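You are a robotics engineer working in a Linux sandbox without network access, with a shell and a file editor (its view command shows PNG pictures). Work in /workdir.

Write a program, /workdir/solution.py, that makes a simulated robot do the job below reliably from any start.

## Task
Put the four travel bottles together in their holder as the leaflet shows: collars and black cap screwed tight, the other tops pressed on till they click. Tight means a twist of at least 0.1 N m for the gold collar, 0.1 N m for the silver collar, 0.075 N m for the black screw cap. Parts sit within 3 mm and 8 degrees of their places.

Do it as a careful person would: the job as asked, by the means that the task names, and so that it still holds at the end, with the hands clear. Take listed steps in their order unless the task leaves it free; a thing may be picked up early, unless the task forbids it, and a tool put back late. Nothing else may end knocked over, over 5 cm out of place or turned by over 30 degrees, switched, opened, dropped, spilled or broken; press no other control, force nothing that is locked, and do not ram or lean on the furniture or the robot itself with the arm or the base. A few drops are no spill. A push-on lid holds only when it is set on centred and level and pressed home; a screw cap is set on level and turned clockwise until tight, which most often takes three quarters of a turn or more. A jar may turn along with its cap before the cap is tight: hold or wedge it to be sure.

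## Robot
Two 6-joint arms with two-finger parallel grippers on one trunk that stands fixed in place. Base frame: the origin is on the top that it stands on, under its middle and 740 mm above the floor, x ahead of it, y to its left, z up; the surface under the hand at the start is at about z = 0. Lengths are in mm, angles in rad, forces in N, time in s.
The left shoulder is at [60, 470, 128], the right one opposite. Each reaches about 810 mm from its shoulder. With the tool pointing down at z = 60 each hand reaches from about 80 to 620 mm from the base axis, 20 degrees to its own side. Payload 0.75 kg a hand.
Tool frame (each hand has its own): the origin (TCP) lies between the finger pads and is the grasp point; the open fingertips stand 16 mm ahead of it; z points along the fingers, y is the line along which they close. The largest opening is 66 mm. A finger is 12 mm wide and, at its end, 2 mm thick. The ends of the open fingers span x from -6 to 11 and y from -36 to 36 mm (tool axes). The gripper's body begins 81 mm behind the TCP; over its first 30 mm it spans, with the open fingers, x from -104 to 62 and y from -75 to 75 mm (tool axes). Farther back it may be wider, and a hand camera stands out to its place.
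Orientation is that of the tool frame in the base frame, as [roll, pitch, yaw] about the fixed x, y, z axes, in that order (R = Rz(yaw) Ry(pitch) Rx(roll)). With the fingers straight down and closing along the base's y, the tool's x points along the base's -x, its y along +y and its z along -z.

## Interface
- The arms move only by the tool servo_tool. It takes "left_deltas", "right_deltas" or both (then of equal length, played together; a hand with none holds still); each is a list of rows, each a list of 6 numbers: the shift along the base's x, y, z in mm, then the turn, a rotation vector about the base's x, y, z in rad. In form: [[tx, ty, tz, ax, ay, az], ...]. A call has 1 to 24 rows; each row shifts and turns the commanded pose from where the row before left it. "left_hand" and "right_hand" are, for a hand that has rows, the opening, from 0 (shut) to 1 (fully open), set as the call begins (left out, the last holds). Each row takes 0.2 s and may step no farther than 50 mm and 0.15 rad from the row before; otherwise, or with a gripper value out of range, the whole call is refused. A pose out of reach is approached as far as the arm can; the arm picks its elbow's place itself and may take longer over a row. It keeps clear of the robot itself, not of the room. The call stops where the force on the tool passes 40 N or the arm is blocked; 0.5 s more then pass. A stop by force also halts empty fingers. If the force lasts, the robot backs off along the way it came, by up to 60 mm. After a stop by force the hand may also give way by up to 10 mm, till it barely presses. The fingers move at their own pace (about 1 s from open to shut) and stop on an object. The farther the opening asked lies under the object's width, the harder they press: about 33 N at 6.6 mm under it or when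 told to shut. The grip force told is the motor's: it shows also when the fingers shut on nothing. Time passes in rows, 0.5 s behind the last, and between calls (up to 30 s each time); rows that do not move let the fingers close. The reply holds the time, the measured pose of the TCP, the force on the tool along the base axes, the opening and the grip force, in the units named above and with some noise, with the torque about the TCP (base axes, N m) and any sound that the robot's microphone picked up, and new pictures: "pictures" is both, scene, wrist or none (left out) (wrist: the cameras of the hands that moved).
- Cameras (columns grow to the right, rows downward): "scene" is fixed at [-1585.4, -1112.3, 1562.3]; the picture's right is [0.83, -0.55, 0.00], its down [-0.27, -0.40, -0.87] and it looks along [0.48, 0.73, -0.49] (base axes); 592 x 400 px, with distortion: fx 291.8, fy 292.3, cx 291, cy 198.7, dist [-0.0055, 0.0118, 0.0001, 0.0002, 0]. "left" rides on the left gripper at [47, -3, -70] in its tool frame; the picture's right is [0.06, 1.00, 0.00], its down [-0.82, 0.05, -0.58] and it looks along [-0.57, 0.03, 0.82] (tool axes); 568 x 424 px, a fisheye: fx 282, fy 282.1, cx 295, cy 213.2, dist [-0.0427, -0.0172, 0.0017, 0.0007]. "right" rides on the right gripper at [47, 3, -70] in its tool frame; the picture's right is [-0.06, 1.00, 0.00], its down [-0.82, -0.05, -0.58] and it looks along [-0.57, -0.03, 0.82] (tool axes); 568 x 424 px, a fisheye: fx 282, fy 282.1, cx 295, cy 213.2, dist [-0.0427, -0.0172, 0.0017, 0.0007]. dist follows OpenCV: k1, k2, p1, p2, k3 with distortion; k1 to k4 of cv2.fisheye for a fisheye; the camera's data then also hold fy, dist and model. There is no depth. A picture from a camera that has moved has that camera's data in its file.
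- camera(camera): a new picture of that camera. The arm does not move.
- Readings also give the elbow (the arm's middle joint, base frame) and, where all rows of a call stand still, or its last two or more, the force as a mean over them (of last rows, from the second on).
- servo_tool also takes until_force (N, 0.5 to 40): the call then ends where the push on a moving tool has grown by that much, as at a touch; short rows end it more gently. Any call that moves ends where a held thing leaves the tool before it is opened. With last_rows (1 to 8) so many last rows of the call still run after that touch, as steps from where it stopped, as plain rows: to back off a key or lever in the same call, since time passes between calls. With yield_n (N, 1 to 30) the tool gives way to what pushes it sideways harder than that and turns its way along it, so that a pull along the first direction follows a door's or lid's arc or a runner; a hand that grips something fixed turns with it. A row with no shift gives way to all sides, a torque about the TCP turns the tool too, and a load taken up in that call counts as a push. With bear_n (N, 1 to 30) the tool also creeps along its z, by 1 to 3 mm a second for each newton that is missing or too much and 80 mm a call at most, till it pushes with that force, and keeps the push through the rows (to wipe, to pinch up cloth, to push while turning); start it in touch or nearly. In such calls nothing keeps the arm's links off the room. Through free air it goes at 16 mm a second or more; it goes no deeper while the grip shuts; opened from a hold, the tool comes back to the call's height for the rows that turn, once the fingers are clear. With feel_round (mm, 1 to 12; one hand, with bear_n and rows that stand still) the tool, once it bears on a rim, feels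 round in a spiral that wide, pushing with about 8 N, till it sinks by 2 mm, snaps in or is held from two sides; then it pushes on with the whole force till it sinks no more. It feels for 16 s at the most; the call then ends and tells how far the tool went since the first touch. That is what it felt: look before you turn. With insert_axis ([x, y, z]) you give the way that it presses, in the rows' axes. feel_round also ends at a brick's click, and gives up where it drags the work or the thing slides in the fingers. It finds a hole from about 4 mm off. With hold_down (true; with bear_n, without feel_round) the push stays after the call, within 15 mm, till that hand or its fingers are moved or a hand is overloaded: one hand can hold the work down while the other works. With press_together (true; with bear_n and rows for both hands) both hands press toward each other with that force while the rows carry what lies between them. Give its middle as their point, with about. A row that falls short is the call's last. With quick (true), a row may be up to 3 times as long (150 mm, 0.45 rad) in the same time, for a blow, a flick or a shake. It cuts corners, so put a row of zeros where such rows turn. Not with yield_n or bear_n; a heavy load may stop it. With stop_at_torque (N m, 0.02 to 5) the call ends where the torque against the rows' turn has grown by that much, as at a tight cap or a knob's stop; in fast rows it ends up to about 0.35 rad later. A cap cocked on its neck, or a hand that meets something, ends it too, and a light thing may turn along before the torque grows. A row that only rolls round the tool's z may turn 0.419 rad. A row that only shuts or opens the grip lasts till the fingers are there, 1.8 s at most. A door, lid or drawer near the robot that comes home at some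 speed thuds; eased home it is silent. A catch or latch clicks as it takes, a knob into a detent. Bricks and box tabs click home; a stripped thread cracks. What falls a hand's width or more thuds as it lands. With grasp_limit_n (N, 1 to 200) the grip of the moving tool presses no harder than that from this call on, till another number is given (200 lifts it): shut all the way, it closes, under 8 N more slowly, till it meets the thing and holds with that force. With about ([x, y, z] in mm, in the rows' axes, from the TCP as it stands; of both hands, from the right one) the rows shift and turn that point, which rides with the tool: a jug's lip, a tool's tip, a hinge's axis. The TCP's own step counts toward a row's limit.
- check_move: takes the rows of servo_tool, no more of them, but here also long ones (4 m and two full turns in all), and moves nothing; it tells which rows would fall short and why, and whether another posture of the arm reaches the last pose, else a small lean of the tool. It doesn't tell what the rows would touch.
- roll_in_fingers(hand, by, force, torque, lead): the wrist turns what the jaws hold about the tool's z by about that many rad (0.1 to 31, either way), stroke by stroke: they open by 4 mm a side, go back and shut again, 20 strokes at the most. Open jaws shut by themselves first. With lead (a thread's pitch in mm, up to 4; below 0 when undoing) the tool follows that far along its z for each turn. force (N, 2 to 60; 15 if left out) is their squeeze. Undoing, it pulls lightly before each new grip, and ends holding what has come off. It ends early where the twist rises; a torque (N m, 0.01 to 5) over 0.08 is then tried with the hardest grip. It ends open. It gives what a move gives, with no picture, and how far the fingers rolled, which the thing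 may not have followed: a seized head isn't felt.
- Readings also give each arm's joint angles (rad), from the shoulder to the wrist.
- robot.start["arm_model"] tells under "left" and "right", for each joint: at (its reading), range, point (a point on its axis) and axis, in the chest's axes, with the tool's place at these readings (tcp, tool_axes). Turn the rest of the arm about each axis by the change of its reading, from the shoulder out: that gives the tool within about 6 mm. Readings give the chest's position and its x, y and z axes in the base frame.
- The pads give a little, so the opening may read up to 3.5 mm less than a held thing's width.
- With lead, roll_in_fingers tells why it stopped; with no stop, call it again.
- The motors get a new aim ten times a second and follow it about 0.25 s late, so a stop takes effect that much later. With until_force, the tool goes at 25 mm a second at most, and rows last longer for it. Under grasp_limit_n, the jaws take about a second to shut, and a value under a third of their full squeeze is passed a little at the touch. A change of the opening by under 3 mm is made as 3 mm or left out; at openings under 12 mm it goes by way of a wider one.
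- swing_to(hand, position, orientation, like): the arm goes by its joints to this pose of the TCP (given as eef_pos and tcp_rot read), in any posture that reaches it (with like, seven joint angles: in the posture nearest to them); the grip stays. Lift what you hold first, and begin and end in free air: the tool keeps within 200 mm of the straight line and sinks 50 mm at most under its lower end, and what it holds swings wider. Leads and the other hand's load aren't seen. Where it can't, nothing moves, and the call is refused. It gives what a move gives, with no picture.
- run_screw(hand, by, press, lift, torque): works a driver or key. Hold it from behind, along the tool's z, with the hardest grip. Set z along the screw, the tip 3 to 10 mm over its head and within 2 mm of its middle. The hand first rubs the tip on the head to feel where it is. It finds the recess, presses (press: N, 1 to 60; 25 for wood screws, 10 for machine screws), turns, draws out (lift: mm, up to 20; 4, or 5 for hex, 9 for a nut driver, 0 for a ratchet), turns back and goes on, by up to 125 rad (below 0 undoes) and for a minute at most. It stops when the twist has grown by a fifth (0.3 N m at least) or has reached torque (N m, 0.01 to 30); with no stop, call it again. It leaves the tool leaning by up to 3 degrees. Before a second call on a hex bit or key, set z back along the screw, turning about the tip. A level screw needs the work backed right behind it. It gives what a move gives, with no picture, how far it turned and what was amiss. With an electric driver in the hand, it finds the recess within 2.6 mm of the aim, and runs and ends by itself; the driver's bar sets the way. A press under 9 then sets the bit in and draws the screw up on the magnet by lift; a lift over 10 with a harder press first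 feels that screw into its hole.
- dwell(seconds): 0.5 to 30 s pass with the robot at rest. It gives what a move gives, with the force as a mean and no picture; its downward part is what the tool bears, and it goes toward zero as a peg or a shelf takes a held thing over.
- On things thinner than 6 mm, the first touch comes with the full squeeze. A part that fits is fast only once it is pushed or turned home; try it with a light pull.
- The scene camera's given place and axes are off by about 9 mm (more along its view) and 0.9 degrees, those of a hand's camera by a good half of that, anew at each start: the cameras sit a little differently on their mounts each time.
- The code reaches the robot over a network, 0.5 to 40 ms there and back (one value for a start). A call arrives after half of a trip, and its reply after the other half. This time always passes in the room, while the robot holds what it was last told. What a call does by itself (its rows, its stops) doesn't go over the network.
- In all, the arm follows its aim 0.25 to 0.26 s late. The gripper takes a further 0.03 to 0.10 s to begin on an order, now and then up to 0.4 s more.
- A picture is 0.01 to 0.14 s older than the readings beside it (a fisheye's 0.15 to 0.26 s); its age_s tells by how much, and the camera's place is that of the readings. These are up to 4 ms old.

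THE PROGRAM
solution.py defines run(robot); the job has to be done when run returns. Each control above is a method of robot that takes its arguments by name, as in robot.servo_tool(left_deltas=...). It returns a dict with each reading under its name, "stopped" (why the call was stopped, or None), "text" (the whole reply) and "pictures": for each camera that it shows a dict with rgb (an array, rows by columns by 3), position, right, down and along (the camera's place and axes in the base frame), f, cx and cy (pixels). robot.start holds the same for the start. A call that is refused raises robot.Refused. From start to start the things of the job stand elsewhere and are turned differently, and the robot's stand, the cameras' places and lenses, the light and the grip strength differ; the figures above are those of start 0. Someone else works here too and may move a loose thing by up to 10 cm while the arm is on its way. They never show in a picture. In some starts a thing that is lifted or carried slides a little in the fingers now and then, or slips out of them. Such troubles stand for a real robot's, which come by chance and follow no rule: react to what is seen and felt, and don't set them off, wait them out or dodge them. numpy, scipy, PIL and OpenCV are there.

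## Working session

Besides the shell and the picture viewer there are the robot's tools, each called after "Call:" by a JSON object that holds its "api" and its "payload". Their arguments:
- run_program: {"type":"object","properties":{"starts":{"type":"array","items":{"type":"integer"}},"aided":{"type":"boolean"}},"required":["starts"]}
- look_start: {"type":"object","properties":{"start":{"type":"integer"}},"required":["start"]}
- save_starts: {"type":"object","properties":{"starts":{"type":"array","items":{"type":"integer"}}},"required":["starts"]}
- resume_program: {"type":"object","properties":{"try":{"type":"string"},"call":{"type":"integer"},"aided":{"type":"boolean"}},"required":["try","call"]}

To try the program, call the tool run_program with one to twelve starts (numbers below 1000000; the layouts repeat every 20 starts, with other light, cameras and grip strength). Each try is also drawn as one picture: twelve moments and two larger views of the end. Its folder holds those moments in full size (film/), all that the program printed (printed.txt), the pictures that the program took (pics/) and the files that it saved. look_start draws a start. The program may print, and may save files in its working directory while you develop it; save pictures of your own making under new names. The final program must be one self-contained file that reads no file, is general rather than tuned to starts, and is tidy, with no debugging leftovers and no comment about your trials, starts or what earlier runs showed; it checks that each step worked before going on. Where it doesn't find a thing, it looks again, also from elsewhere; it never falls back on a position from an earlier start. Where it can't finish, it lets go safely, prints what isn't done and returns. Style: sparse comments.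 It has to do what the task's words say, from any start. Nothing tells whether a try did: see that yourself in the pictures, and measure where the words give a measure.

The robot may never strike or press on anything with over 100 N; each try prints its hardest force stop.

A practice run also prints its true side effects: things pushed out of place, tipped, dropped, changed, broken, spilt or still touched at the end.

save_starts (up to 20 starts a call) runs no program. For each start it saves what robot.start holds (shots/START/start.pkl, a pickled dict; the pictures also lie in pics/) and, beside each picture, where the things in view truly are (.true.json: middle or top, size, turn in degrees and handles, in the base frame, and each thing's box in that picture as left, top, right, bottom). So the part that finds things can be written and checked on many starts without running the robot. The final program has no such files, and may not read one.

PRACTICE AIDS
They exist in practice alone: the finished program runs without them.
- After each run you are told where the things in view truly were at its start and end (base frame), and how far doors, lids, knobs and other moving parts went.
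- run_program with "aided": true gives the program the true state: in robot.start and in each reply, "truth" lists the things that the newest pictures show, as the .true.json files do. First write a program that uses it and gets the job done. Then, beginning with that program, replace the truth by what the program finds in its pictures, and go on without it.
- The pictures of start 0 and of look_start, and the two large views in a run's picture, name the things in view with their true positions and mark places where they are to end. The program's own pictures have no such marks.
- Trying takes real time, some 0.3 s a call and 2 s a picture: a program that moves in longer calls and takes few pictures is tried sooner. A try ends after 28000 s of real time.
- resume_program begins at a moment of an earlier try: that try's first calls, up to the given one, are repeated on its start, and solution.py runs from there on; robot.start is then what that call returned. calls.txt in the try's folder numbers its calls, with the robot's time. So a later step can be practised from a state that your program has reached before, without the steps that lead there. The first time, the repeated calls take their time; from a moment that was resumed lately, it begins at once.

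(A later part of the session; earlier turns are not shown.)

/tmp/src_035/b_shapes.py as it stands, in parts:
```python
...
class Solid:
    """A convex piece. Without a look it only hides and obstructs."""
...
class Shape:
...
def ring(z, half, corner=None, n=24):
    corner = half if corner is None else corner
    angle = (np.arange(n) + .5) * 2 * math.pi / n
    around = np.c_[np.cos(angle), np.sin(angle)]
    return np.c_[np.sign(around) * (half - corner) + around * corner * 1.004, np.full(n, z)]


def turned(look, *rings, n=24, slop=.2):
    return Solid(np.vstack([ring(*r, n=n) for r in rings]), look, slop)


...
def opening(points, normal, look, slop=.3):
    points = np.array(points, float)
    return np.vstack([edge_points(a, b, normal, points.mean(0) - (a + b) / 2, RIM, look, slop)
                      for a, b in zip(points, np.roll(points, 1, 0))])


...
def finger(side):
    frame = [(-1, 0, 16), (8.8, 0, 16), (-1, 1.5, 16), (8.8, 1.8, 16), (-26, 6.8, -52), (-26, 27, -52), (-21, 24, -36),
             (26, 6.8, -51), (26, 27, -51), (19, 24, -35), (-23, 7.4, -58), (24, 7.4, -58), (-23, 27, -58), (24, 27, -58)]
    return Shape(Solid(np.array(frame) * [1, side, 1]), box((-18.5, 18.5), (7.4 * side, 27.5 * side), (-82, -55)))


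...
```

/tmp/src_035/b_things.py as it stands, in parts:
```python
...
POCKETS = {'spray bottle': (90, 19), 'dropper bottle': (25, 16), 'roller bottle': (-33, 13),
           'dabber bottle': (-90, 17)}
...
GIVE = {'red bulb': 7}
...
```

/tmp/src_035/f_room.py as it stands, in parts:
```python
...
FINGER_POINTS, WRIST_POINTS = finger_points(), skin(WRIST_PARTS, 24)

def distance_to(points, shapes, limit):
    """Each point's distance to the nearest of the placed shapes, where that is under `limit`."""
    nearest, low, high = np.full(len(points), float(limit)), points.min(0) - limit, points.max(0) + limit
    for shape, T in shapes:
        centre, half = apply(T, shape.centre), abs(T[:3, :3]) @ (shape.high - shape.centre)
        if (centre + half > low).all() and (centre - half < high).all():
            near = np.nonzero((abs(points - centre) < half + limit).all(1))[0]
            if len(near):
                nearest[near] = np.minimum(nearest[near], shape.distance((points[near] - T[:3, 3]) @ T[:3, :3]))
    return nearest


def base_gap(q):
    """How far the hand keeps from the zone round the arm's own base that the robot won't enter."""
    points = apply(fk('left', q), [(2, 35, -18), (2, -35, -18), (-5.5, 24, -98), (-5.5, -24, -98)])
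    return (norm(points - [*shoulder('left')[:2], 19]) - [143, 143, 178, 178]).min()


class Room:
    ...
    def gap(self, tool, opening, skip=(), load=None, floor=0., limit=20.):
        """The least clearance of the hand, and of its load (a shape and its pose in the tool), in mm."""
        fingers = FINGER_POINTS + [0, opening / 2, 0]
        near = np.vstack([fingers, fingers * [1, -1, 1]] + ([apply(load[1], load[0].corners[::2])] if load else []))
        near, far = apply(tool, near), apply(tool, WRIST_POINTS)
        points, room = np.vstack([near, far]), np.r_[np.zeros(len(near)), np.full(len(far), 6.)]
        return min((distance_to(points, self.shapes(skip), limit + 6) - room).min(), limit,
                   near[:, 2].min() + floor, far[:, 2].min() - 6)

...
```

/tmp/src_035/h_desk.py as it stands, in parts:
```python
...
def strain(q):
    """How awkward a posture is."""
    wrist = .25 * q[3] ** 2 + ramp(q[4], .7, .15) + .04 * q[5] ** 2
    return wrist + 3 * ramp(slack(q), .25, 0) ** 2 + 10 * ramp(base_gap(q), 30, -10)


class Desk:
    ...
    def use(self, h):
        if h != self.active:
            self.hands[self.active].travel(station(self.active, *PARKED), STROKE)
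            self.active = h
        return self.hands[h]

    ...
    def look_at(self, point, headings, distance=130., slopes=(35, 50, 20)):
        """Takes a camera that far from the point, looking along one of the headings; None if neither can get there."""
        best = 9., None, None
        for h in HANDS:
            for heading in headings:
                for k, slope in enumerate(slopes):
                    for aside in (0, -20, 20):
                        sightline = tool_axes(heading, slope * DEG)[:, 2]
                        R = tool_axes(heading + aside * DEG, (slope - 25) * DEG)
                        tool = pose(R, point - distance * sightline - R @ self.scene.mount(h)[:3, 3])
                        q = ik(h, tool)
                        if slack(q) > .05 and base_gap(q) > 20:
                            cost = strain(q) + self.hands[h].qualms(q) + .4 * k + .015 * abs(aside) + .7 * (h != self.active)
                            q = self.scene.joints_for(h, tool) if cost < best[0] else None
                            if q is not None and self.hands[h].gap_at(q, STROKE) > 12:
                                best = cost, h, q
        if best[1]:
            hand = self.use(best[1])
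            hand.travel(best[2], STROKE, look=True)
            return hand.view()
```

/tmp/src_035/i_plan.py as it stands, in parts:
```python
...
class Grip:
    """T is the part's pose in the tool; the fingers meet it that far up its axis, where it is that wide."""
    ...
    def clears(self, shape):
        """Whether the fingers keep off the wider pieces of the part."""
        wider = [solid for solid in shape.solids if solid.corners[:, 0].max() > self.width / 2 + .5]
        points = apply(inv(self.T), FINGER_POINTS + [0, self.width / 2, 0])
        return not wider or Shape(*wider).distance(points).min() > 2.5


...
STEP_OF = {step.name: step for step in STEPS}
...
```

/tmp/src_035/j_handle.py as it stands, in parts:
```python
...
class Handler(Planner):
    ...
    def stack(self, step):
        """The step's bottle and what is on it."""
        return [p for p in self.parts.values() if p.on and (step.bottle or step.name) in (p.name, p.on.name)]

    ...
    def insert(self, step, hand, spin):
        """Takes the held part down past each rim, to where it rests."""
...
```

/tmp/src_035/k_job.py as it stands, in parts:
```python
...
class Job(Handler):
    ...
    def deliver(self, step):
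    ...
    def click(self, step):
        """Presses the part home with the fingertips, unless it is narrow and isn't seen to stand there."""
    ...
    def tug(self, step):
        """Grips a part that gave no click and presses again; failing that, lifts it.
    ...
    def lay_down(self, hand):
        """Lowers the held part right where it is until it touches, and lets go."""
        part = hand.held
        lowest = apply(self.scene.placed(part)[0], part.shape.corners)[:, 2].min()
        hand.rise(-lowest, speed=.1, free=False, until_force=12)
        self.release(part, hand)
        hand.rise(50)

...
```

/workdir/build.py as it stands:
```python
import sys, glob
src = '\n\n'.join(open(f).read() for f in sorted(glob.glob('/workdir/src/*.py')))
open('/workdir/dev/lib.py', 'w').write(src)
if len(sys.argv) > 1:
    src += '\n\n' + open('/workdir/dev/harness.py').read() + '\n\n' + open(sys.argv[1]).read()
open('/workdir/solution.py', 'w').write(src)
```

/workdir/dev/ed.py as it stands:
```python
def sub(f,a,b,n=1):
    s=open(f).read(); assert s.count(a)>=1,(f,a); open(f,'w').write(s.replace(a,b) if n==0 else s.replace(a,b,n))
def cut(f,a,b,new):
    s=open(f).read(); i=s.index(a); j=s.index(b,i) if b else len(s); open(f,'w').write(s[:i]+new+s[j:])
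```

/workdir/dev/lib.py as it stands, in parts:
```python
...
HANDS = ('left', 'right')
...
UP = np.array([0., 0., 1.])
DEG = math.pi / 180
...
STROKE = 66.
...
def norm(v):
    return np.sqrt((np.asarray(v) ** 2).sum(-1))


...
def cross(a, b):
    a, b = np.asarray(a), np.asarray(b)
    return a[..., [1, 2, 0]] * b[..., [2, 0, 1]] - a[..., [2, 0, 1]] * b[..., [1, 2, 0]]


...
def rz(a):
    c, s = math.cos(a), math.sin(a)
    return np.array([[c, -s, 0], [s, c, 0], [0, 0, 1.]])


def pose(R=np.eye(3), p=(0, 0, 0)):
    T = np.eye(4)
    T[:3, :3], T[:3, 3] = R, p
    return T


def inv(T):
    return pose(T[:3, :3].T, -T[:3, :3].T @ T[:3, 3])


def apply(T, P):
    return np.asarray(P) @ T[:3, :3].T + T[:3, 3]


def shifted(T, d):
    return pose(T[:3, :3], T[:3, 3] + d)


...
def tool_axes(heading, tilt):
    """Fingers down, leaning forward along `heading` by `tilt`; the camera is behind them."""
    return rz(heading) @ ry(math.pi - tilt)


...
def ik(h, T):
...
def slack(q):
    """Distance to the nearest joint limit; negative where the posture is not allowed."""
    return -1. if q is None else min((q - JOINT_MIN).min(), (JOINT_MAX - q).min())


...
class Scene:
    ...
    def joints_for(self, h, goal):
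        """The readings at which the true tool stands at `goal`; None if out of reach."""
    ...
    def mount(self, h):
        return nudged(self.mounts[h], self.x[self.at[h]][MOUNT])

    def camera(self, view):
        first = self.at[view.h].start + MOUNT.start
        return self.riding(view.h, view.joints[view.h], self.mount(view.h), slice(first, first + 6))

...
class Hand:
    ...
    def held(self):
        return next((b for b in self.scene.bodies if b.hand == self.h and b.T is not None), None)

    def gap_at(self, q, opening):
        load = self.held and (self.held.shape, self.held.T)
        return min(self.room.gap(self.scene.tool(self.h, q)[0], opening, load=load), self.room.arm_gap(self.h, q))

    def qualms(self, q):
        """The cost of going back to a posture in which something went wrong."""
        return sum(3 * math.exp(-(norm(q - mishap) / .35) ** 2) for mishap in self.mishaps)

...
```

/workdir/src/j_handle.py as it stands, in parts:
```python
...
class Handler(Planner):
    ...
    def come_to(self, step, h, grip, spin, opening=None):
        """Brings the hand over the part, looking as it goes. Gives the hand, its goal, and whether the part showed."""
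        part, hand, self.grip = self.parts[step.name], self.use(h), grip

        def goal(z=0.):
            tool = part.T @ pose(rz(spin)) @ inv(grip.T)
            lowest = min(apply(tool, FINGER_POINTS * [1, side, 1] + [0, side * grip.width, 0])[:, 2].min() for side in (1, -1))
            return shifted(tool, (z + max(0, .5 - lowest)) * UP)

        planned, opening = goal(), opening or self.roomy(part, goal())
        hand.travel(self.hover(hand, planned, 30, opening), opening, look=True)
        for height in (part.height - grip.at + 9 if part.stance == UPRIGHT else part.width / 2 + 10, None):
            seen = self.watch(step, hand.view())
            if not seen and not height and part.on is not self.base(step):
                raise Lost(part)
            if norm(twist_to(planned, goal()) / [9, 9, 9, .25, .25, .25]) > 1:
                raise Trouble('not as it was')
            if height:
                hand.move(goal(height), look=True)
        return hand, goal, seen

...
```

```bash
cd /workdir && cat src/k_job.py; cat dev/m_job.py; cat dev/harness.py
```

```text
# ---------------------------------------------------------------- the job

class Job(Handler):
    surveys, dropped = 0, False

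    def check_end(self, part):
        """From afar a part's two ends can look alike: looks closely which is which."""
        headings, slopes, distance = np.arange(-90, 91, 30) * DEG, (35, 20), 140
        if part.stance == LYING:
            mouth = (part.shape.edges[:, 13] == RIM).any()
            headings = (np.array([0, 180, 20, -20, 160, 200]) + 90 * (not mouth)) * DEG + math.atan2(*part.T[1::-1, 2])
            slopes, distance = (50, 35) if mouth else (20, 35, 10), 125
        view = self.look_at(part.middle, headings, distance, slopes) or self.look_at(part.middle, headings, 175, slopes)
        if view:
            self.observe(view)
            self.sight.tell_ends(view, part)
            if not self.observe(view, part)[0]:
                raise Lost(part)
            part.sure = True

    def glance(self, point, headings, distance):
        view = self.look_at(point, np.array(headings) * DEG, distance, (20, 35))
        if view:
            self.observe(view)
        return [view] if view else []

    def survey_anew(self):
        self.surveys += 1
        return self.survey(NEAR + OUTER, self.surveys)

    def seek(self, part, views=()):
        """Looks round where the part last was, then everywhere, and closely at whatever may be it."""
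        views, last, checked = list(views), part.hint, []
        rounds = [(-15, 0, 15), (-70, -50, -30), (30, 50, 70)] * (last is not None) + [None]

        def shown_in(pictures, least=.7):
            return bool(pictures) and self.sight.find(part, Search(self.scene, pictures), part.stances, least)

        part.hint = last if views else None
        while True:
            if part.hint is not None and len(checked) < 4 and all(norm(part.hint - spot) > 15 for spot in checked):
                checked.append(part.hint)
                new = self.glance(part.hint, range(-90, 91, 30), 160)
                if shown_in(new):
                    return True
            elif rounds:
                headings = rounds.pop(0)
                new = self.glance(last * [1, 1, 0], headings, 240) if headings else self.survey_anew()
            else:
                return shown_in(views, .62)
            views += new
            if shown_in(views):
                return True

    def locate(self, views, disturbed):
        """Finds the parts whose places aren't known: all in these views first, then one by one."""
        search, lost = Search(self.scene, views), [part for part in self.parts.values() if part.T is None]
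        for part in lost:
            self.sight.find(part, search, part.stances if disturbed else [] if part.name in HANGS else [part.usual], .7)
        for part in lost:
            if part.T is None:
                self.seek(part, views)

    def take_stock(self):
        """Finds the fixtures and all the parts."""
        sight, views = self.sight, []
        for change in (0, 3, 2):
            views += self.survey(NEAR, change)
            if (sight.holder.T is not None or sight.calibrate(views)) and sight.find_rack(views):
                break
        if sight.holder.T is None:
            raise Trouble('the holder is not to be seen')
        self.room.background = [(BACKGROUND, pose(p=sight.holder.T[:3, 3]))]
        sight.find_leaflet(views)
        for view in self.survey(OUTER):
            self.observe(view)
            views.append(view)
        if sight.rack.T is None and not sight.find_rack(views):
            raise Trouble('the rack is not to be seen')
        if sight.leaflet.T is None:
            sight.find_leaflet(views)
        self.locate(views, False)

    def take_stock_again(self):
        """A part that fell may have knocked others."""
        views = self.survey_anew()
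        for view in views:
            self.observe(view)
        for part in self.loose_parts():
            if not self.sight.is_there(part, views):
                part.lose(part.T)
        self.locate(views, True)

    def loose_parts(self):
        return [part for part in self.parts.values() if part.T is not None and not part.on and not part.hand]

    def fetch(self, step):
        """Picks the part up; if it is hemmed in, a neighbour instead."""
        part = self.parts[step.name]
        if part.name in ROLLING and not part.sure:
            self.check_end(part)
        near = [other for other in self.loose_parts() if other is not part and norm(other.middle - part.middle) < 90]
        for other in [part] + sorted(near, key=lambda other: norm(other.middle - part.middle)):
            lift, grasp = self.lift(other), self.plan(STEP_OF[other.name])
            if grasp:
                return self.take(STEP_OF[other.name], *grasp).rise(lift, free=False)
        raise Lost(part, 'no way to grip it')

    def deliver(self, step):
        part = self.parts[step.name]
        hand = self.hands[part.hand]
        self.check_hold(hand)
        unsure = part.name in ROLLING and not part.sure
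        place, spin = self.destination(step, self.grip.width, 8 * (part.tries + unsure))
        if place.onward:
            part.sure, part.tries = part.sure and not part.tries, 0
            return self.set_down(part, hand, place.T @ pose(rz(spin)))
        part.tries += 1
        self.insert(step, hand, spin)
        if step.rest and not step.screwed:
            part.fast = self.press(hand, (10, 16, 22) if hand.tool[2, 2] < -.98 else (), step.rest + 2)
        self.leave(step, hand)

    def screw(self, step):
        hand = self.take(step, *self.approach(step, [step.grips[0]], wound=True))
        self.parts[step.name].fast = self.stroke(step, hand)
        self.leave(step, hand)

    def click(self, step):
        """Presses the part home with the fingertips, unless it is narrow and isn't seen to stand there."""
        part, self.link.heard = self.parts[step.name], ''
        hand, goal, seen = self.come_to(step, *self.approach(step, step.pushes), opening=step.pushes[0].width)
        part.pressed = True
        if seen or part.width > 25:
            hand.ease(goal(4))
            hand.settle(goal(4), height=2)
            hand.ease(goal(-1.5), speed=.1, free=False)
            part.fast = self.press(hand, (10, 16, 22, 28), step.rest + 6)
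            hand.push(0, 1)
            self.leave(step, hand)

    def askew(self, step):
        return step.rest and self.base(step).T[2, 2] < math.cos(2.5 * DEG)

    def straighten(self, step):
        """Frees a bottle that has jammed aslant in its pocket, by its top."""
        part, bottle = self.parts[step.name], STEP_OF[step.bottle]
        hand = self.take(step, *self.approach(step, step.from_above))
        T = self.scene.placed(part)[0]
        level = pose(turn_onto(T[:3, 2], UP) @ T[:3, :3], self.target(bottle)[:3, 3] + step.seat * UP) @ inv(part.T)
        hand.ease(shifted(level, 3 * UP), free=False)
        hand.settle(shifted(level, 3 * UP))
        hand.ease(level, free=False)
        for other in STEPS:
            if self.parts[other.name] in self.stack(step):
                self.seat(other)
        self.leave(step, hand)

    def tug(self, step):
        """Grips a part that gave no click and presses again; failing that, lifts it.

        It is fast if its bottle comes along; else it stays in the hand.
        """
        part, bottle, self.link.heard = self.parts[step.name], self.base(step), ''
        hand = self.take(step, *self.approach(step, step.from_above))
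        low = hand.tool
        part.fast = self.press(hand, (10, 16, 22, 28), step.rest + 2)
        if part.fast:
            return self.leave(step, hand)
        hand.push(0, 1)
        hand.rise(14, speed=.15, look=True, free=False)
        view = hand.view()
        image, standing, qualities = view.image(), bottle.T, []
        for share in (1, .6, 0):
            bottle.T = shifted(standing, share * (hand.tool[:3, 3] - low[:3, 3]))
            qualities.append(self.scene.fit(view, image, bottle, spread(.7, 1.5)).quality)
        part.pressed, part.fast = False, max(qualities) > qualities[-1]
        if part.fast:
            hand.ease(low, free=False)
            hand.push(5, 2)
            self.leave(step, hand)
        else:
            part.tries += 1
            hand.rise(step.gates[0] + 10, free=False)

    def recover(self, trouble):
        hand = self.hands[self.active]
        lost = trouble.part if isinstance(trouble, Lost) else None
        if hand.held and not self.grip.holds(hand.opening, 1):
            lost, self.dropped = hand.held, True
        if lost:
            lost.lose(self.scene.placed(lost)[0])
        hand.mishaps.append(hand.bound_for)
        if isinstance(trouble, Blocked):
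            hand.arm.forget_aim()
        if not hand.held:
            hand.grip(STROKE if hand.tool[2, 3] > 150 else hand.opening + 8)
        if isinstance(trouble, Blocked):
            hand.arm.run([hand.raised(hand.arm.q, 30)], .3, free=False)

    def carry_out(self, step):
        part, troubles, straightened, placed = self.parts[step.name], 0, 0, None
        self.due = step
        for hand in self.hands.values():
            hand.mishaps.clear()
        for _ in range(40):
            held = self.hands[self.active].held
            part.home = shifted(self.target(step), step.rest * UP), self.base(step)
            try:
                if held:
                    placed = None
                    self.deliver(STEP_OF[held.name])
                elif self.dropped:
                    self.dropped = False
                    self.take_stock_again()
                elif part.T is None:
                    if not self.seek(part):
                        if placed is None:
                            raise Trouble('not found')
                        part.T, part.pressed = placed, True
                        self.seat(step)
                elif part.on is not self.base(step):
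                    self.fetch(step)
                elif step.screwed and not part.fast:
                    self.screw(step)
                elif step.rest and not part.fast:
                    self.tug(step) if part.pressed or step.pointed else self.click(step)
                elif self.askew(step) and straightened < 2:
                    straightened += 1
                    self.straighten(step)
                else:
                    return
            except Trouble as trouble:
                troubles += 1
                placed = part.T if part.on is self.base(step) else placed
                self.recover(trouble)
                if troubles > 8:
                    raise
        raise Trouble('too many tries')

    def lay_down(self, hand):
        """Lowers the held part right where it is until it touches, and lets go."""
        part = hand.held
        lowest = apply(self.scene.placed(part)[0], part.shape.corners)[:, 2].min()
        hand.rise(-lowest, speed=.1, free=False, until_force=12)
        self.release(part, hand)
        hand.rise(50)

    def withdraw(self):
        """Sets down whatever is held, and parks the hand."""
        hand, self.due = self.hands[self.active], None
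        for attempt in range(4):
            try:
                if hand.held:
                    self.deliver(STEP_OF[hand.held.name]) if attempt < 2 else self.lay_down(hand)
                return hand.travel(station(hand.h, *PARKED), STROKE)
            except Trouble as trouble:
                self.recover(trouble)
        hand.grip(STROKE)


def run(robot):
    job, open_steps = Job(robot), list(STEPS)
    try:
        job.take_stock()
        while open_steps:
            job.carry_out(open_steps[0])
            open_steps.pop(0)
    except Exception as trouble:
        print(f'Stopped ({trouble}). Not in place: ' + ', '.join(step.name for step in open_steps))
    job.withdraw()
def wrap(cls, name, before=None, after=None):
    f = getattr(cls, name)
    def g(s, *a, **k):
        if before: before(s, *a)
        r = f(s, *a, **k)
        if after: after(s, r, *a)
        return r
    setattr(cls, name, g)
wrap(Sight, 'find', before=lambda s, p, *a: setattr(p, 'score', 0.))
wrap(Sight, 'try_poses', after=lambda s, r, p, *a: setattr(p, 'score', max(p.score, r[0])))
def key(step, g): return [k for k, v in step.grips.items() if v is g][0]
def est(d, p):
    T = d.scene.placed(p)[0]; return '[%.0f %.0f z%.0f tilt%.0f]' % (*apply(T, p.shape.centre)[:2], T[2, 3], np.degrees(np.arccos(np.clip(T[2, 2], -1, 1))))
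def a_observe(d, r, view, *focus):
    note(d.scene, view, ','.join(p.name for p in focus))
    if focus and not all(r): log('    unseen', [p.name for p, k in zip(focus, r) if not k], [tr(p.name) for p, k in zip(focus, r) if not k])
    for p in focus:
        if p.hand:
            w = p.T[:3, 3] + d.grip.at * p.T[:3, 2] - (d.grip.T[:3, 3] + d.grip.at * d.grip.T[:3, 2]); a = np.degrees(norm(cross(p.T[:3, 2], d.grip.T[:3, 2])))
            t = REC.truth.get(p.name); T = d.scene.placed(p)[0]; e = np.degrees(np.arccos(np.clip(T[2, 2], -1, 1)))
            if norm(w) > 2.5 or a > 4 or t and abs(e - t['tilt']) > 3.5: log('    in hand off', w.round(1), '%.0fdeg' % a, est(d, p), tr(p.name))
def a_peck(d, r, step, hand, goal, gate, ahead, across):
    m = hand.miss(goal(0), PAD)
    if not r: log('   peck', gate, (ahead, across), 'z %.1f' % -m[2], ft(hand), tr(step.name), tr(step.bottle))
def a_leave(d, r, step, hand):
    p = d.parts[step.name]; log('  left', 'FAST' if p.fast else '', apply(inv(d.target(step)), p.T[:3, 3]).round(1), tr(step.name), tr(step.bottle))
def a_stroke(d, r, step, hand):
    tw = d.parts[step.name].twists; log('  stroke', r, len(tw), '%.1frad' % d.parts[step.name].turned, 'med %.2f' % np.median(tw), 'max %.2f' % max(tw[:-2] or [0]), np.array(tw[-5:]), ft(hand))
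wrap(Job, 'observe', after=a_observe); wrap(Job, 'peck', after=a_peck); wrap(Job, 'leave', after=a_leave); wrap(Job, 'stroke', after=a_stroke)
wrap(Job, 'take', before=lambda d, st, h, g, sp: log(st.name, 'take', h, key(st, g), est(d, d.parts[st.name]), tr(st.name)))
wrap(Job, 'set_down', after=lambda d, r, p, hand, T: log('  set down', est(d, p), tr(p.name)))
wrap(Job, 'press', after=lambda d, r, hand, *a: log('  press', r, ft(hand)))
wrap(Job, 'recover', before=lambda d, t: log('TROUBLE', repr(t), ft(d.hands[d.active])))
wrap(Job, 'seek', after=lambda d, r, p, *a: log('  found' if r else '  NOT found', p.name, '%.2f' % p.score, r and est(d, p), tr(p.name)))
def a_again(d, r):
    log('restock', ['%s %s' % (n, tr(n)) for n, p in d.parts.items() if p.T is None or n in REC.truth and norm(p.middle - REC.truth[n]['centre']) > 16], est(d, d.parts[d.due.name]) if d.parts[d.due.name].T is not None else None, '%.2f' % d.parts[d.due.name].score, tr(d.due.name))
wrap(Job, 'take_stock_again', after=a_again)
wrap(Sight, 'is_there', after=lambda s, r, p, *a: r or log('  STALE', p.name, p.middle.round(), tr(p.name)))
wrap(Job, 'check_end', before=lambda d, p: log('  end?', p.T[:2, 2]), after=lambda d, r, p: log('  end:', p.T[:2, 2]))
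wrap(Job, 'click', before=lambda d, st: log(st.name, 'click', est(d, d.parts[st.name]), tr(st.name)))
wrap(Job, 'straighten', before=lambda d, st: log(st.name, 'straighten', est(d, d.base(st)), tr(st.bottle)))
wrap(Job, 'tug', after=lambda d, r, st: log(st.name, 'tug', d.parts[st.name].fast, tr(st.name), tr(st.bottle)))
def a_stock(d, r):
    log('stock', d.sight.holder.T[:2, 3].round(), d.sight.leaflet.T is not None, ' '.join('%.0f' % (100 * p.score) for p in d.parts.values()))
    for n, p in d.parts.items():
        if p.T is None or n in REC.truth and norm(p.middle - REC.truth[n]['centre']) > 20: log('BAD STOCK', n, tr(n))
wrap(Job, 'take_stock', after=a_stock)
wrap(Job, 'carry_out', after=lambda d, r, st: st is STEPS[-1] and log('ALL DONE'))
_co = Job.carry_out
def co(d, st):
    try: return _co(d, st)
    except Exception: log('FAILED', st.name); _tb.print_exc(file=_sys.stdout); raise
Job.carry_out = co
import os as _os
START = int(_os.getcwd().split('start')[-1]) if 'start' in _os.getcwd() else -1
run = harness(run)
import pickle as _pk, sys as _sys, time as _time, traceback as _tb
np.set_printoptions(precision=2, suppress=True, linewidth=220)
REC = None
class Rec:
    def __init__(s, robot):
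        global REC; REC = s
        s._r = robot; s.touched = set(); s.start = robot.start; s.Refused = robot.Refused; s.f = open('calls.pkl', 'wb'); s.n = 0; s.truth = {}; s.last = robot.start; s.g = open('looks.pkl', 'wb'); s.ctl = open('ctl.txt', 'w', buffering=1)
        _pk.dump(('start', {}, robot.start), s.f)
        for t in robot.start.get('truth') or []: s.truth[t['name']] = t
    def __getattr__(s, name):
        def call(**k):
            r = getattr(s._r, name)(**k); s.n += 1
            _pk.dump((name, k, r), s.f); s.f.flush()
            for t in r.get('truth') or []:
                if t['name'] == 'perfume box': continue
                o = s.truth.get(t['name']); s.truth[t['name']] = t
                if o and t['name'] not in s.touched and norm(np.array(o['centre']) - t['centre']) > 4: print('   MOVED', s.n, t['name'], o['centre'], t['centre'], o['yaw'], t['yaw'], t['tilt'])
            if 'time_s' in r: s.last = r
            if r.get('stopped'): print('   STOP', s.n, name, r['stopped'])
            for l in r.get('text', '').splitlines():
                if not l.startswith(('stop', 'time_s', 'left_', 'right_', 'chest', 'left joints', 'right joints', 'head pan')) and name != 'camera' and l.strip(): print('   TEXT', s.n, l[:300])
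            return r
        return call
def log(*a): print(f'[{REC.n} {REC.last["time_s"]:.0f}s]', *a)
_follow = Arm.follow
def _f(s, path, free=True, **o):
    q0 = s.q; ok = _follow(s, path, free, **o)
    print(REC.n, s.h[0], len(path), int(free), 'mv', ((path[-1]-q0)*1e3).round().astype(int), 'err', ((s.q-path[-1])*1e3).round().astype(int), 'mm', twist_to(fk(s.h,path[-1]),fk(s.h,s.q))[:3].round(1), 'lead', (s.lead*1e3).round().astype(int), 'play', (s.play*1e3).round(1), file=REC.ctl)
    return ok
Arm.follow = _f
_view = Scene.view
def _v(s, h, p):
    v = _view(s, h, p); v.idx = REC.n; return v
Scene.view = _v
def note(scene, view, tag=''):
    _pk.dump((view.idx, view.h, tag, scene.x.copy(), dict(scene.seen_from), [(b.T, b.hand) for b in scene.bodies]), REC.g); REC.g.flush()
def harness(main):
    def run(robot):
        out = _sys.stdout; _sys.stdout = open('out.txt', 'w', buffering=1); t = _time.process_time()
        try: main(Rec(robot))
        except Exception: _tb.print_exc(file=_sys.stdout); print(_tb.format_exc()[-600:], file=out)
        print('cpu', _time.process_time() - t); _sys.stdout = out
    return run
def tr(n):
    t = REC.truth.get(n); return t and '(%g %g z%g yaw%g tilt%g)' % (*t['centre'][:2], t['foot_top_z'][0], t['yaw'], t['tilt'])
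def ft(hand):
    r = hand.link.reply; return 'F%s M%s op %.1f %.0fN' % (np.round(r.get(hand.h + '_mean force', r[hand.h + '_ft_force'])).astype(int), np.array(r[hand.h + '_moment']), hand.opening, r[hand.h + '_finger_force'])

_pih = Scene.put_in_hand
def _p(s, b, h, n): REC.touched.add(b.name); return _pih(s, b, h, n)
Scene.put_in_hand = _p
```

```bash
cd /workdir && python build.py && awk 'length>120 {print FILENAME":"FNR": "length": "$0}' src/*.py; cat dev/ed.py; cat > /tmp/unused.py <<'E'
import ast,re,collections
src=open('/workdir/solution.py').read(); t=ast.parse(src)
defs=set()
for n in ast.walk(t):
    if isinstance(n,(ast.FunctionDef,ast.ClassDef)): defs.add(n.name)
    if isinstance(n,ast.Attribute) and isinstance(n.ctx,ast.Store): defs.add(n.attr)
for n in t.body:
    if isinstance(n,ast.Assign):
        for m in ast.walk(n):
            if isinstance(m,ast.Name) and isinstance(m.ctx,ast.Store): defs.add(m.id)
loads=collections.Counter()
for n in ast.walk(t):
    if isinstance(n,ast.Name) and isinstance(n.ctx,ast.Load): loads[n.id]+=1
    if isinstance(n,ast.Attribute) and isinstance(n.ctx,ast.Load): loads[n.attr]+=1
print('unused',[d for d in defs if not loads[d]])
for f in ast.walk(t):
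    if isinstance(f,ast.FunctionDef):
        st={m.id for m in ast.walk(f) if isinstance(m,ast.Name) and isinstance(m.ctx,ast.Store)}|{a.arg for a in f.args.args}
        ld={m.id for m in ast.walk(f) if isinstance(m,ast.Name) and isinstance(m.ctx,ast.Load)}
        u=st-ld-{'_','self'}
        if u: print(f.name,u)
E
python /tmp/unused.py
```

```text
src/b_shapes.py:89: 122:              (26, 6.8, -51), (26, 27, -51), (19, 24, -35), (-23, 7.4, -58), (24, 7.4, -58), (-23, 27, -58), (24, 27, -58)]
src/b_things.py:39: 123:     'holder': (26, 'wood', [(0, 0, 42, 135, -.5), (0, 0, 32, 125, 1)] + [(0, y, a, a, -1.5) for y, a in POCKETS.values()]),
src/b_things.py:48: 121:     'blue cap': Shape(turned('blue', (0, 16.85), (45.5, 16.85), (46.1, 16.2)), rims=[opening(ring(0, 14), -UP, 'blue')]),
src/b_things.py:49: 121:     'gold collar': Shape(turned('gold', (0, 16.5), (1.8, 16.5)), turned('gold', (1.8, 13.6), (12.8, 13.6), (14.3, 12.5)),
src/b_things.py:53: 124:     'black screw cap': Shape(turned('black', (0, 11), (29.2, 11), (30, 10.2)), rims=[opening(ring(0, 7.7), -UP, 'silver')]),
src/c_view.py:147: 122:     axes = [np.linspace(-3, 3, n) if n > 1 else [0] for n in np.minimum(2 * (2 * sizes[:3]).astype(int) + 1, (19, 15, 7))]
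src/h_desk.py:64: 125:                             cost = strain(q) + self.hands[h].qualms(q) + .4 * k + .015 * abs(aside) + .7 * (h != self.active)
src/i_plan.py:42: 136:             grips = [grip for grip in (Grip(R, at + up, depth, width, give=GIVE.get(name, 4)) for up in range(4)) if grip.clears(shape)]
src/j_handle.py:42: 122:         near = [p for p in self.stack(step) if p is not part and norm(p.middle - self.scene.camera(view)[0][:3, 3]) < 220]
src/j_handle.py:78: 127:             lowest = min(apply(tool, FINGER_POINTS * [1, side, 1] + [0, side * grip.width, 0])[:, 2].min() for side in (1, -1))
src/j_handle.py:144: 126:         point, aside = apply(part.T, [0, 0, min(step.gates[0] - gate, self.grip.at)]), across * left + ahead * cross(left, UP)
src/j_handle.py:184: 121:         """Turns the gripped part by small steps as far as the wrist goes; true once the twist shows that it is tight."""
def sub(f,a,b,n=1):
    s=open(f).read(); assert s.count(a)>=1,(f,a); open(f,'w').write(s.replace(a,b) if n==0 else s.replace(a,b,n))
def cut(f,a,b,new):
    s=open(f).read(); i=s.index(a); j=s.index(b,i) if b else len(s); open(f,'w').write(s[:i]+new+s[j:])
unused []
```

```bash
cd /workdir && cat > /tmp/tidy.py <<'E'
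import sys; sys.path.insert(0,'/workdir/dev')
from ed import *
S='/workdir/src/'
cut(S+'b_shapes.py',"    frame = [(-1, 0, 16)","    return Shape(Solid(np.array(frame)","""    frame = [(-1, 0, 16), (8.8, 0, 16), (-1, 1.5, 16), (8.8, 1.8, 16),
             (-26, 6.8, -52), (-26, 27, -52), (-21, 24, -36), (26, 6.8, -51), (26, 27, -51), (19, 24, -35),
             (-23, 7.4, -58), (24, 7.4, -58), (-23, 27, -58), (24, 27, -58)]
""")
sub(S+'b_things.py',"""    'holder': (26, 'wood', [(0, 0, 42, 135, -.5), (0, 0, 32, 125, 1)] + [(0, y, a, a, -1.5) for y, a in POCKETS.values()]),
""","""    'holder': (26, 'wood', [(0, 0, 42, 135, -.5), (0, 0, 32, 125, 1),
                            *[(0, y, half, half, -1.5) for y, half in POCKETS.values()]]),
""")
sub(S+'b_things.py',"(46.1, 16.2)), rims=[opening(ring(0, 14), -UP, 'blue')]),","(46.1, 16.2)),\n                      rims=[opening(ring(0, 14), -UP, 'blue')]),")
sub(S+'b_things.py',"(1.8, 16.5)), turned('gold', (1.8, 13.6)","(1.8, 16.5)),\n                         turned('gold', (1.8, 13.6)")
sub(S+'b_things.py',"(30, 10.2)), rims=[opening(ring(0, 7.7)","(30, 10.2)),\n                             rims=[opening(ring(0, 7.7)")
sub(S+'c_view.py',"""    axes = [np.linspace(-3, 3, n) if n > 1 else [0] for n in np.minimum(2 * (2 * sizes[:3]).astype(int) + 1, (19, 15, 7))]
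""","""    counts = np.minimum(2 * (2 * sizes[:3]).astype(int) + 1, (19, 15, 7))
    axes = [np.linspace(-3, 3, n) if n > 1 else [0] for n in counts]
""")
cut(S+'h_desk.py',"        best = 9., None, None","        if best[1]:","""        best = 9., None, None
        for h, heading, (k, slope), aside in itertools.product(HANDS, headings, enumerate(slopes), (0, -20, 20)):
            hand, sightline = self.hands[h], tool_axes(heading, slope * DEG)[:, 2]
            R = tool_axes(heading + aside * DEG, (slope - 25) * DEG)
            tool = pose(R, point - distance * sightline - R @ self.scene.mount(h)[:3, 3])
            q = ik(h, tool)
            if slack(q) > .05 and base_gap(q) > 20:
                cost = strain(q) + hand.qualms(q) + .4 * k + .015 * abs(aside) + .7 * (h != self.active)
                q = self.scene.joints_for(h, tool) if cost < best[0] else None
                if q is not None and hand.gap_at(q, STROKE) > 12:
                    best = cost, h, q
""")
sub(S+'i_plan.py',"""            grips = [grip for grip in (Grip(R, at + up, depth, width, give=GIVE.get(name, 4)) for up in range(4)) if grip.clears(shape)]
            if grips:
                self.grips[lean] = grips[0]
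""","""            for up in range(4):
                grip = Grip(R, at + up, depth, width, give=GIVE.get(name, 4))
                if grip.clears(shape):
                    self.grips[lean] = grip
                    break
""")
sub(S+'j_handle.py',"""        part = self.parts[step.name]
        near = [p for p in self.stack(step) if p is not part and norm(p.middle - self.scene.camera(view)[0][:3, 3]) < 220]
""","""        part, eye = self.parts[step.name], self.scene.camera(view)[0][:3, 3]
        near = [p for p in self.stack(step) if p is not part and norm(p.middle - eye) < 220]
""")
sub(S+'j_handle.py',"""        part, hand, self.grip = self.parts[step.name], self.use(h), grip

        def goal(z=0.):
            tool = part.T @ pose(rz(spin)) @ inv(grip.T)
            lowest = min(apply(tool, FINGER_POINTS * [1, side, 1] + [0, side * grip.width, 0])[:, 2].min() for side in (1, -1))
            return shifted(tool, (z + max(0, .5 - lowest)) * UP)
""","""        part, hand, self.grip = self.parts[step.name], self.use(h), grip

        def goal(z=0.):
            tool = part.T @ pose(rz(spin)) @ inv(grip.T)
            lowest = apply(tool, fingers_apart(2 * grip.width))[:, 2].min()
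            return shifted(tool, (z + max(0, .5 - lowest)) * UP)
""")
sub(S+'f_room.py',"""def distance_to(points""","""def fingers_apart(opening):
    points = FINGER_POINTS + [0, opening / 2, 0]
    return np.vstack([points, points * [1, -1, 1]])


def distance_to(points""")
sub(S+'f_room.py',"""        fingers = FINGER_POINTS + [0, opening / 2, 0]
        near = np.vstack([fingers, fingers * [1, -1, 1]] + ([apply""","""        near = np.vstack([fingers_apart(opening)] + ([apply""")
sub(S+'j_handle.py',"""        point, aside = apply(part.T, [0, 0, min(step.gates[0] - gate, self.grip.at)]), across * left + ahead * cross(left, UP)
""","""        point = apply(part.T, [0, 0, min(step.gates[0] - gate, self.grip.at)])
        aside = across * left + ahead * cross(left, UP)
""")
sub(S+'j_handle.py','"""Turns the gripped part by small steps as far as the wrist goes; true once the twist shows that it is tight."""','"""Turns the gripped part by small steps as far as the wrist goes; true once the twist shows it is tight."""')
sub(S+'k_job.py',"""                elif step.rest and not part.fast:
                    self.tug(step) if part.pressed or step.pointed else self.click(step)
""","""                elif step.rest and not part.fast and (part.pressed or step.pointed):
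                    self.tug(step)
                elif step.rest and not part.fast:
                    self.click(step)
""")
sub(S+'k_job.py',"""                if hand.held:
                    self.deliver(STEP_OF[hand.held.name]) if attempt < 2 else self.lay_down(hand)
""","""                if hand.held and attempt < 2:
                    self.deliver(STEP_OF[hand.held.name])
                elif hand.held:
                    self.lay_down(hand)
""")
E
python /tmp/tidy.py && python build.py && awk 'length>120 {print FILENAME":"FNR": "length": "$0}' src/*.py; python /tmp/unused.py; python -c "import sys; sys.path.insert(0,'dev'); import lib; print(len(lib.STEPS), [len(s.grips) for s in lib.STEPS])"; cat /tmp/src_035/*.py > /tmp/oldlib.py;  python -c "import sys; sys.path.insert(0,'/tmp'); import oldlib as lib; print(len(lib.STEPS), [len(s.grips) for s in lib.STEPS])"; python build.py dev/m_job.py; rm -rf /tmp/src_035; cp -r src /tmp/src_035; df -h /workdir | tail -1
```

```text
unused []
14 [41, 41, 41, 41, 24, 24, 23, 37, 8, 21, 23, 21, 23, 23]
14 [41, 41, 41, 41, 24, 24, 23, 37, 8, 21, 23, 21, 23, 23]
/dev/vda        252G  3.4G   78G   5% /
```

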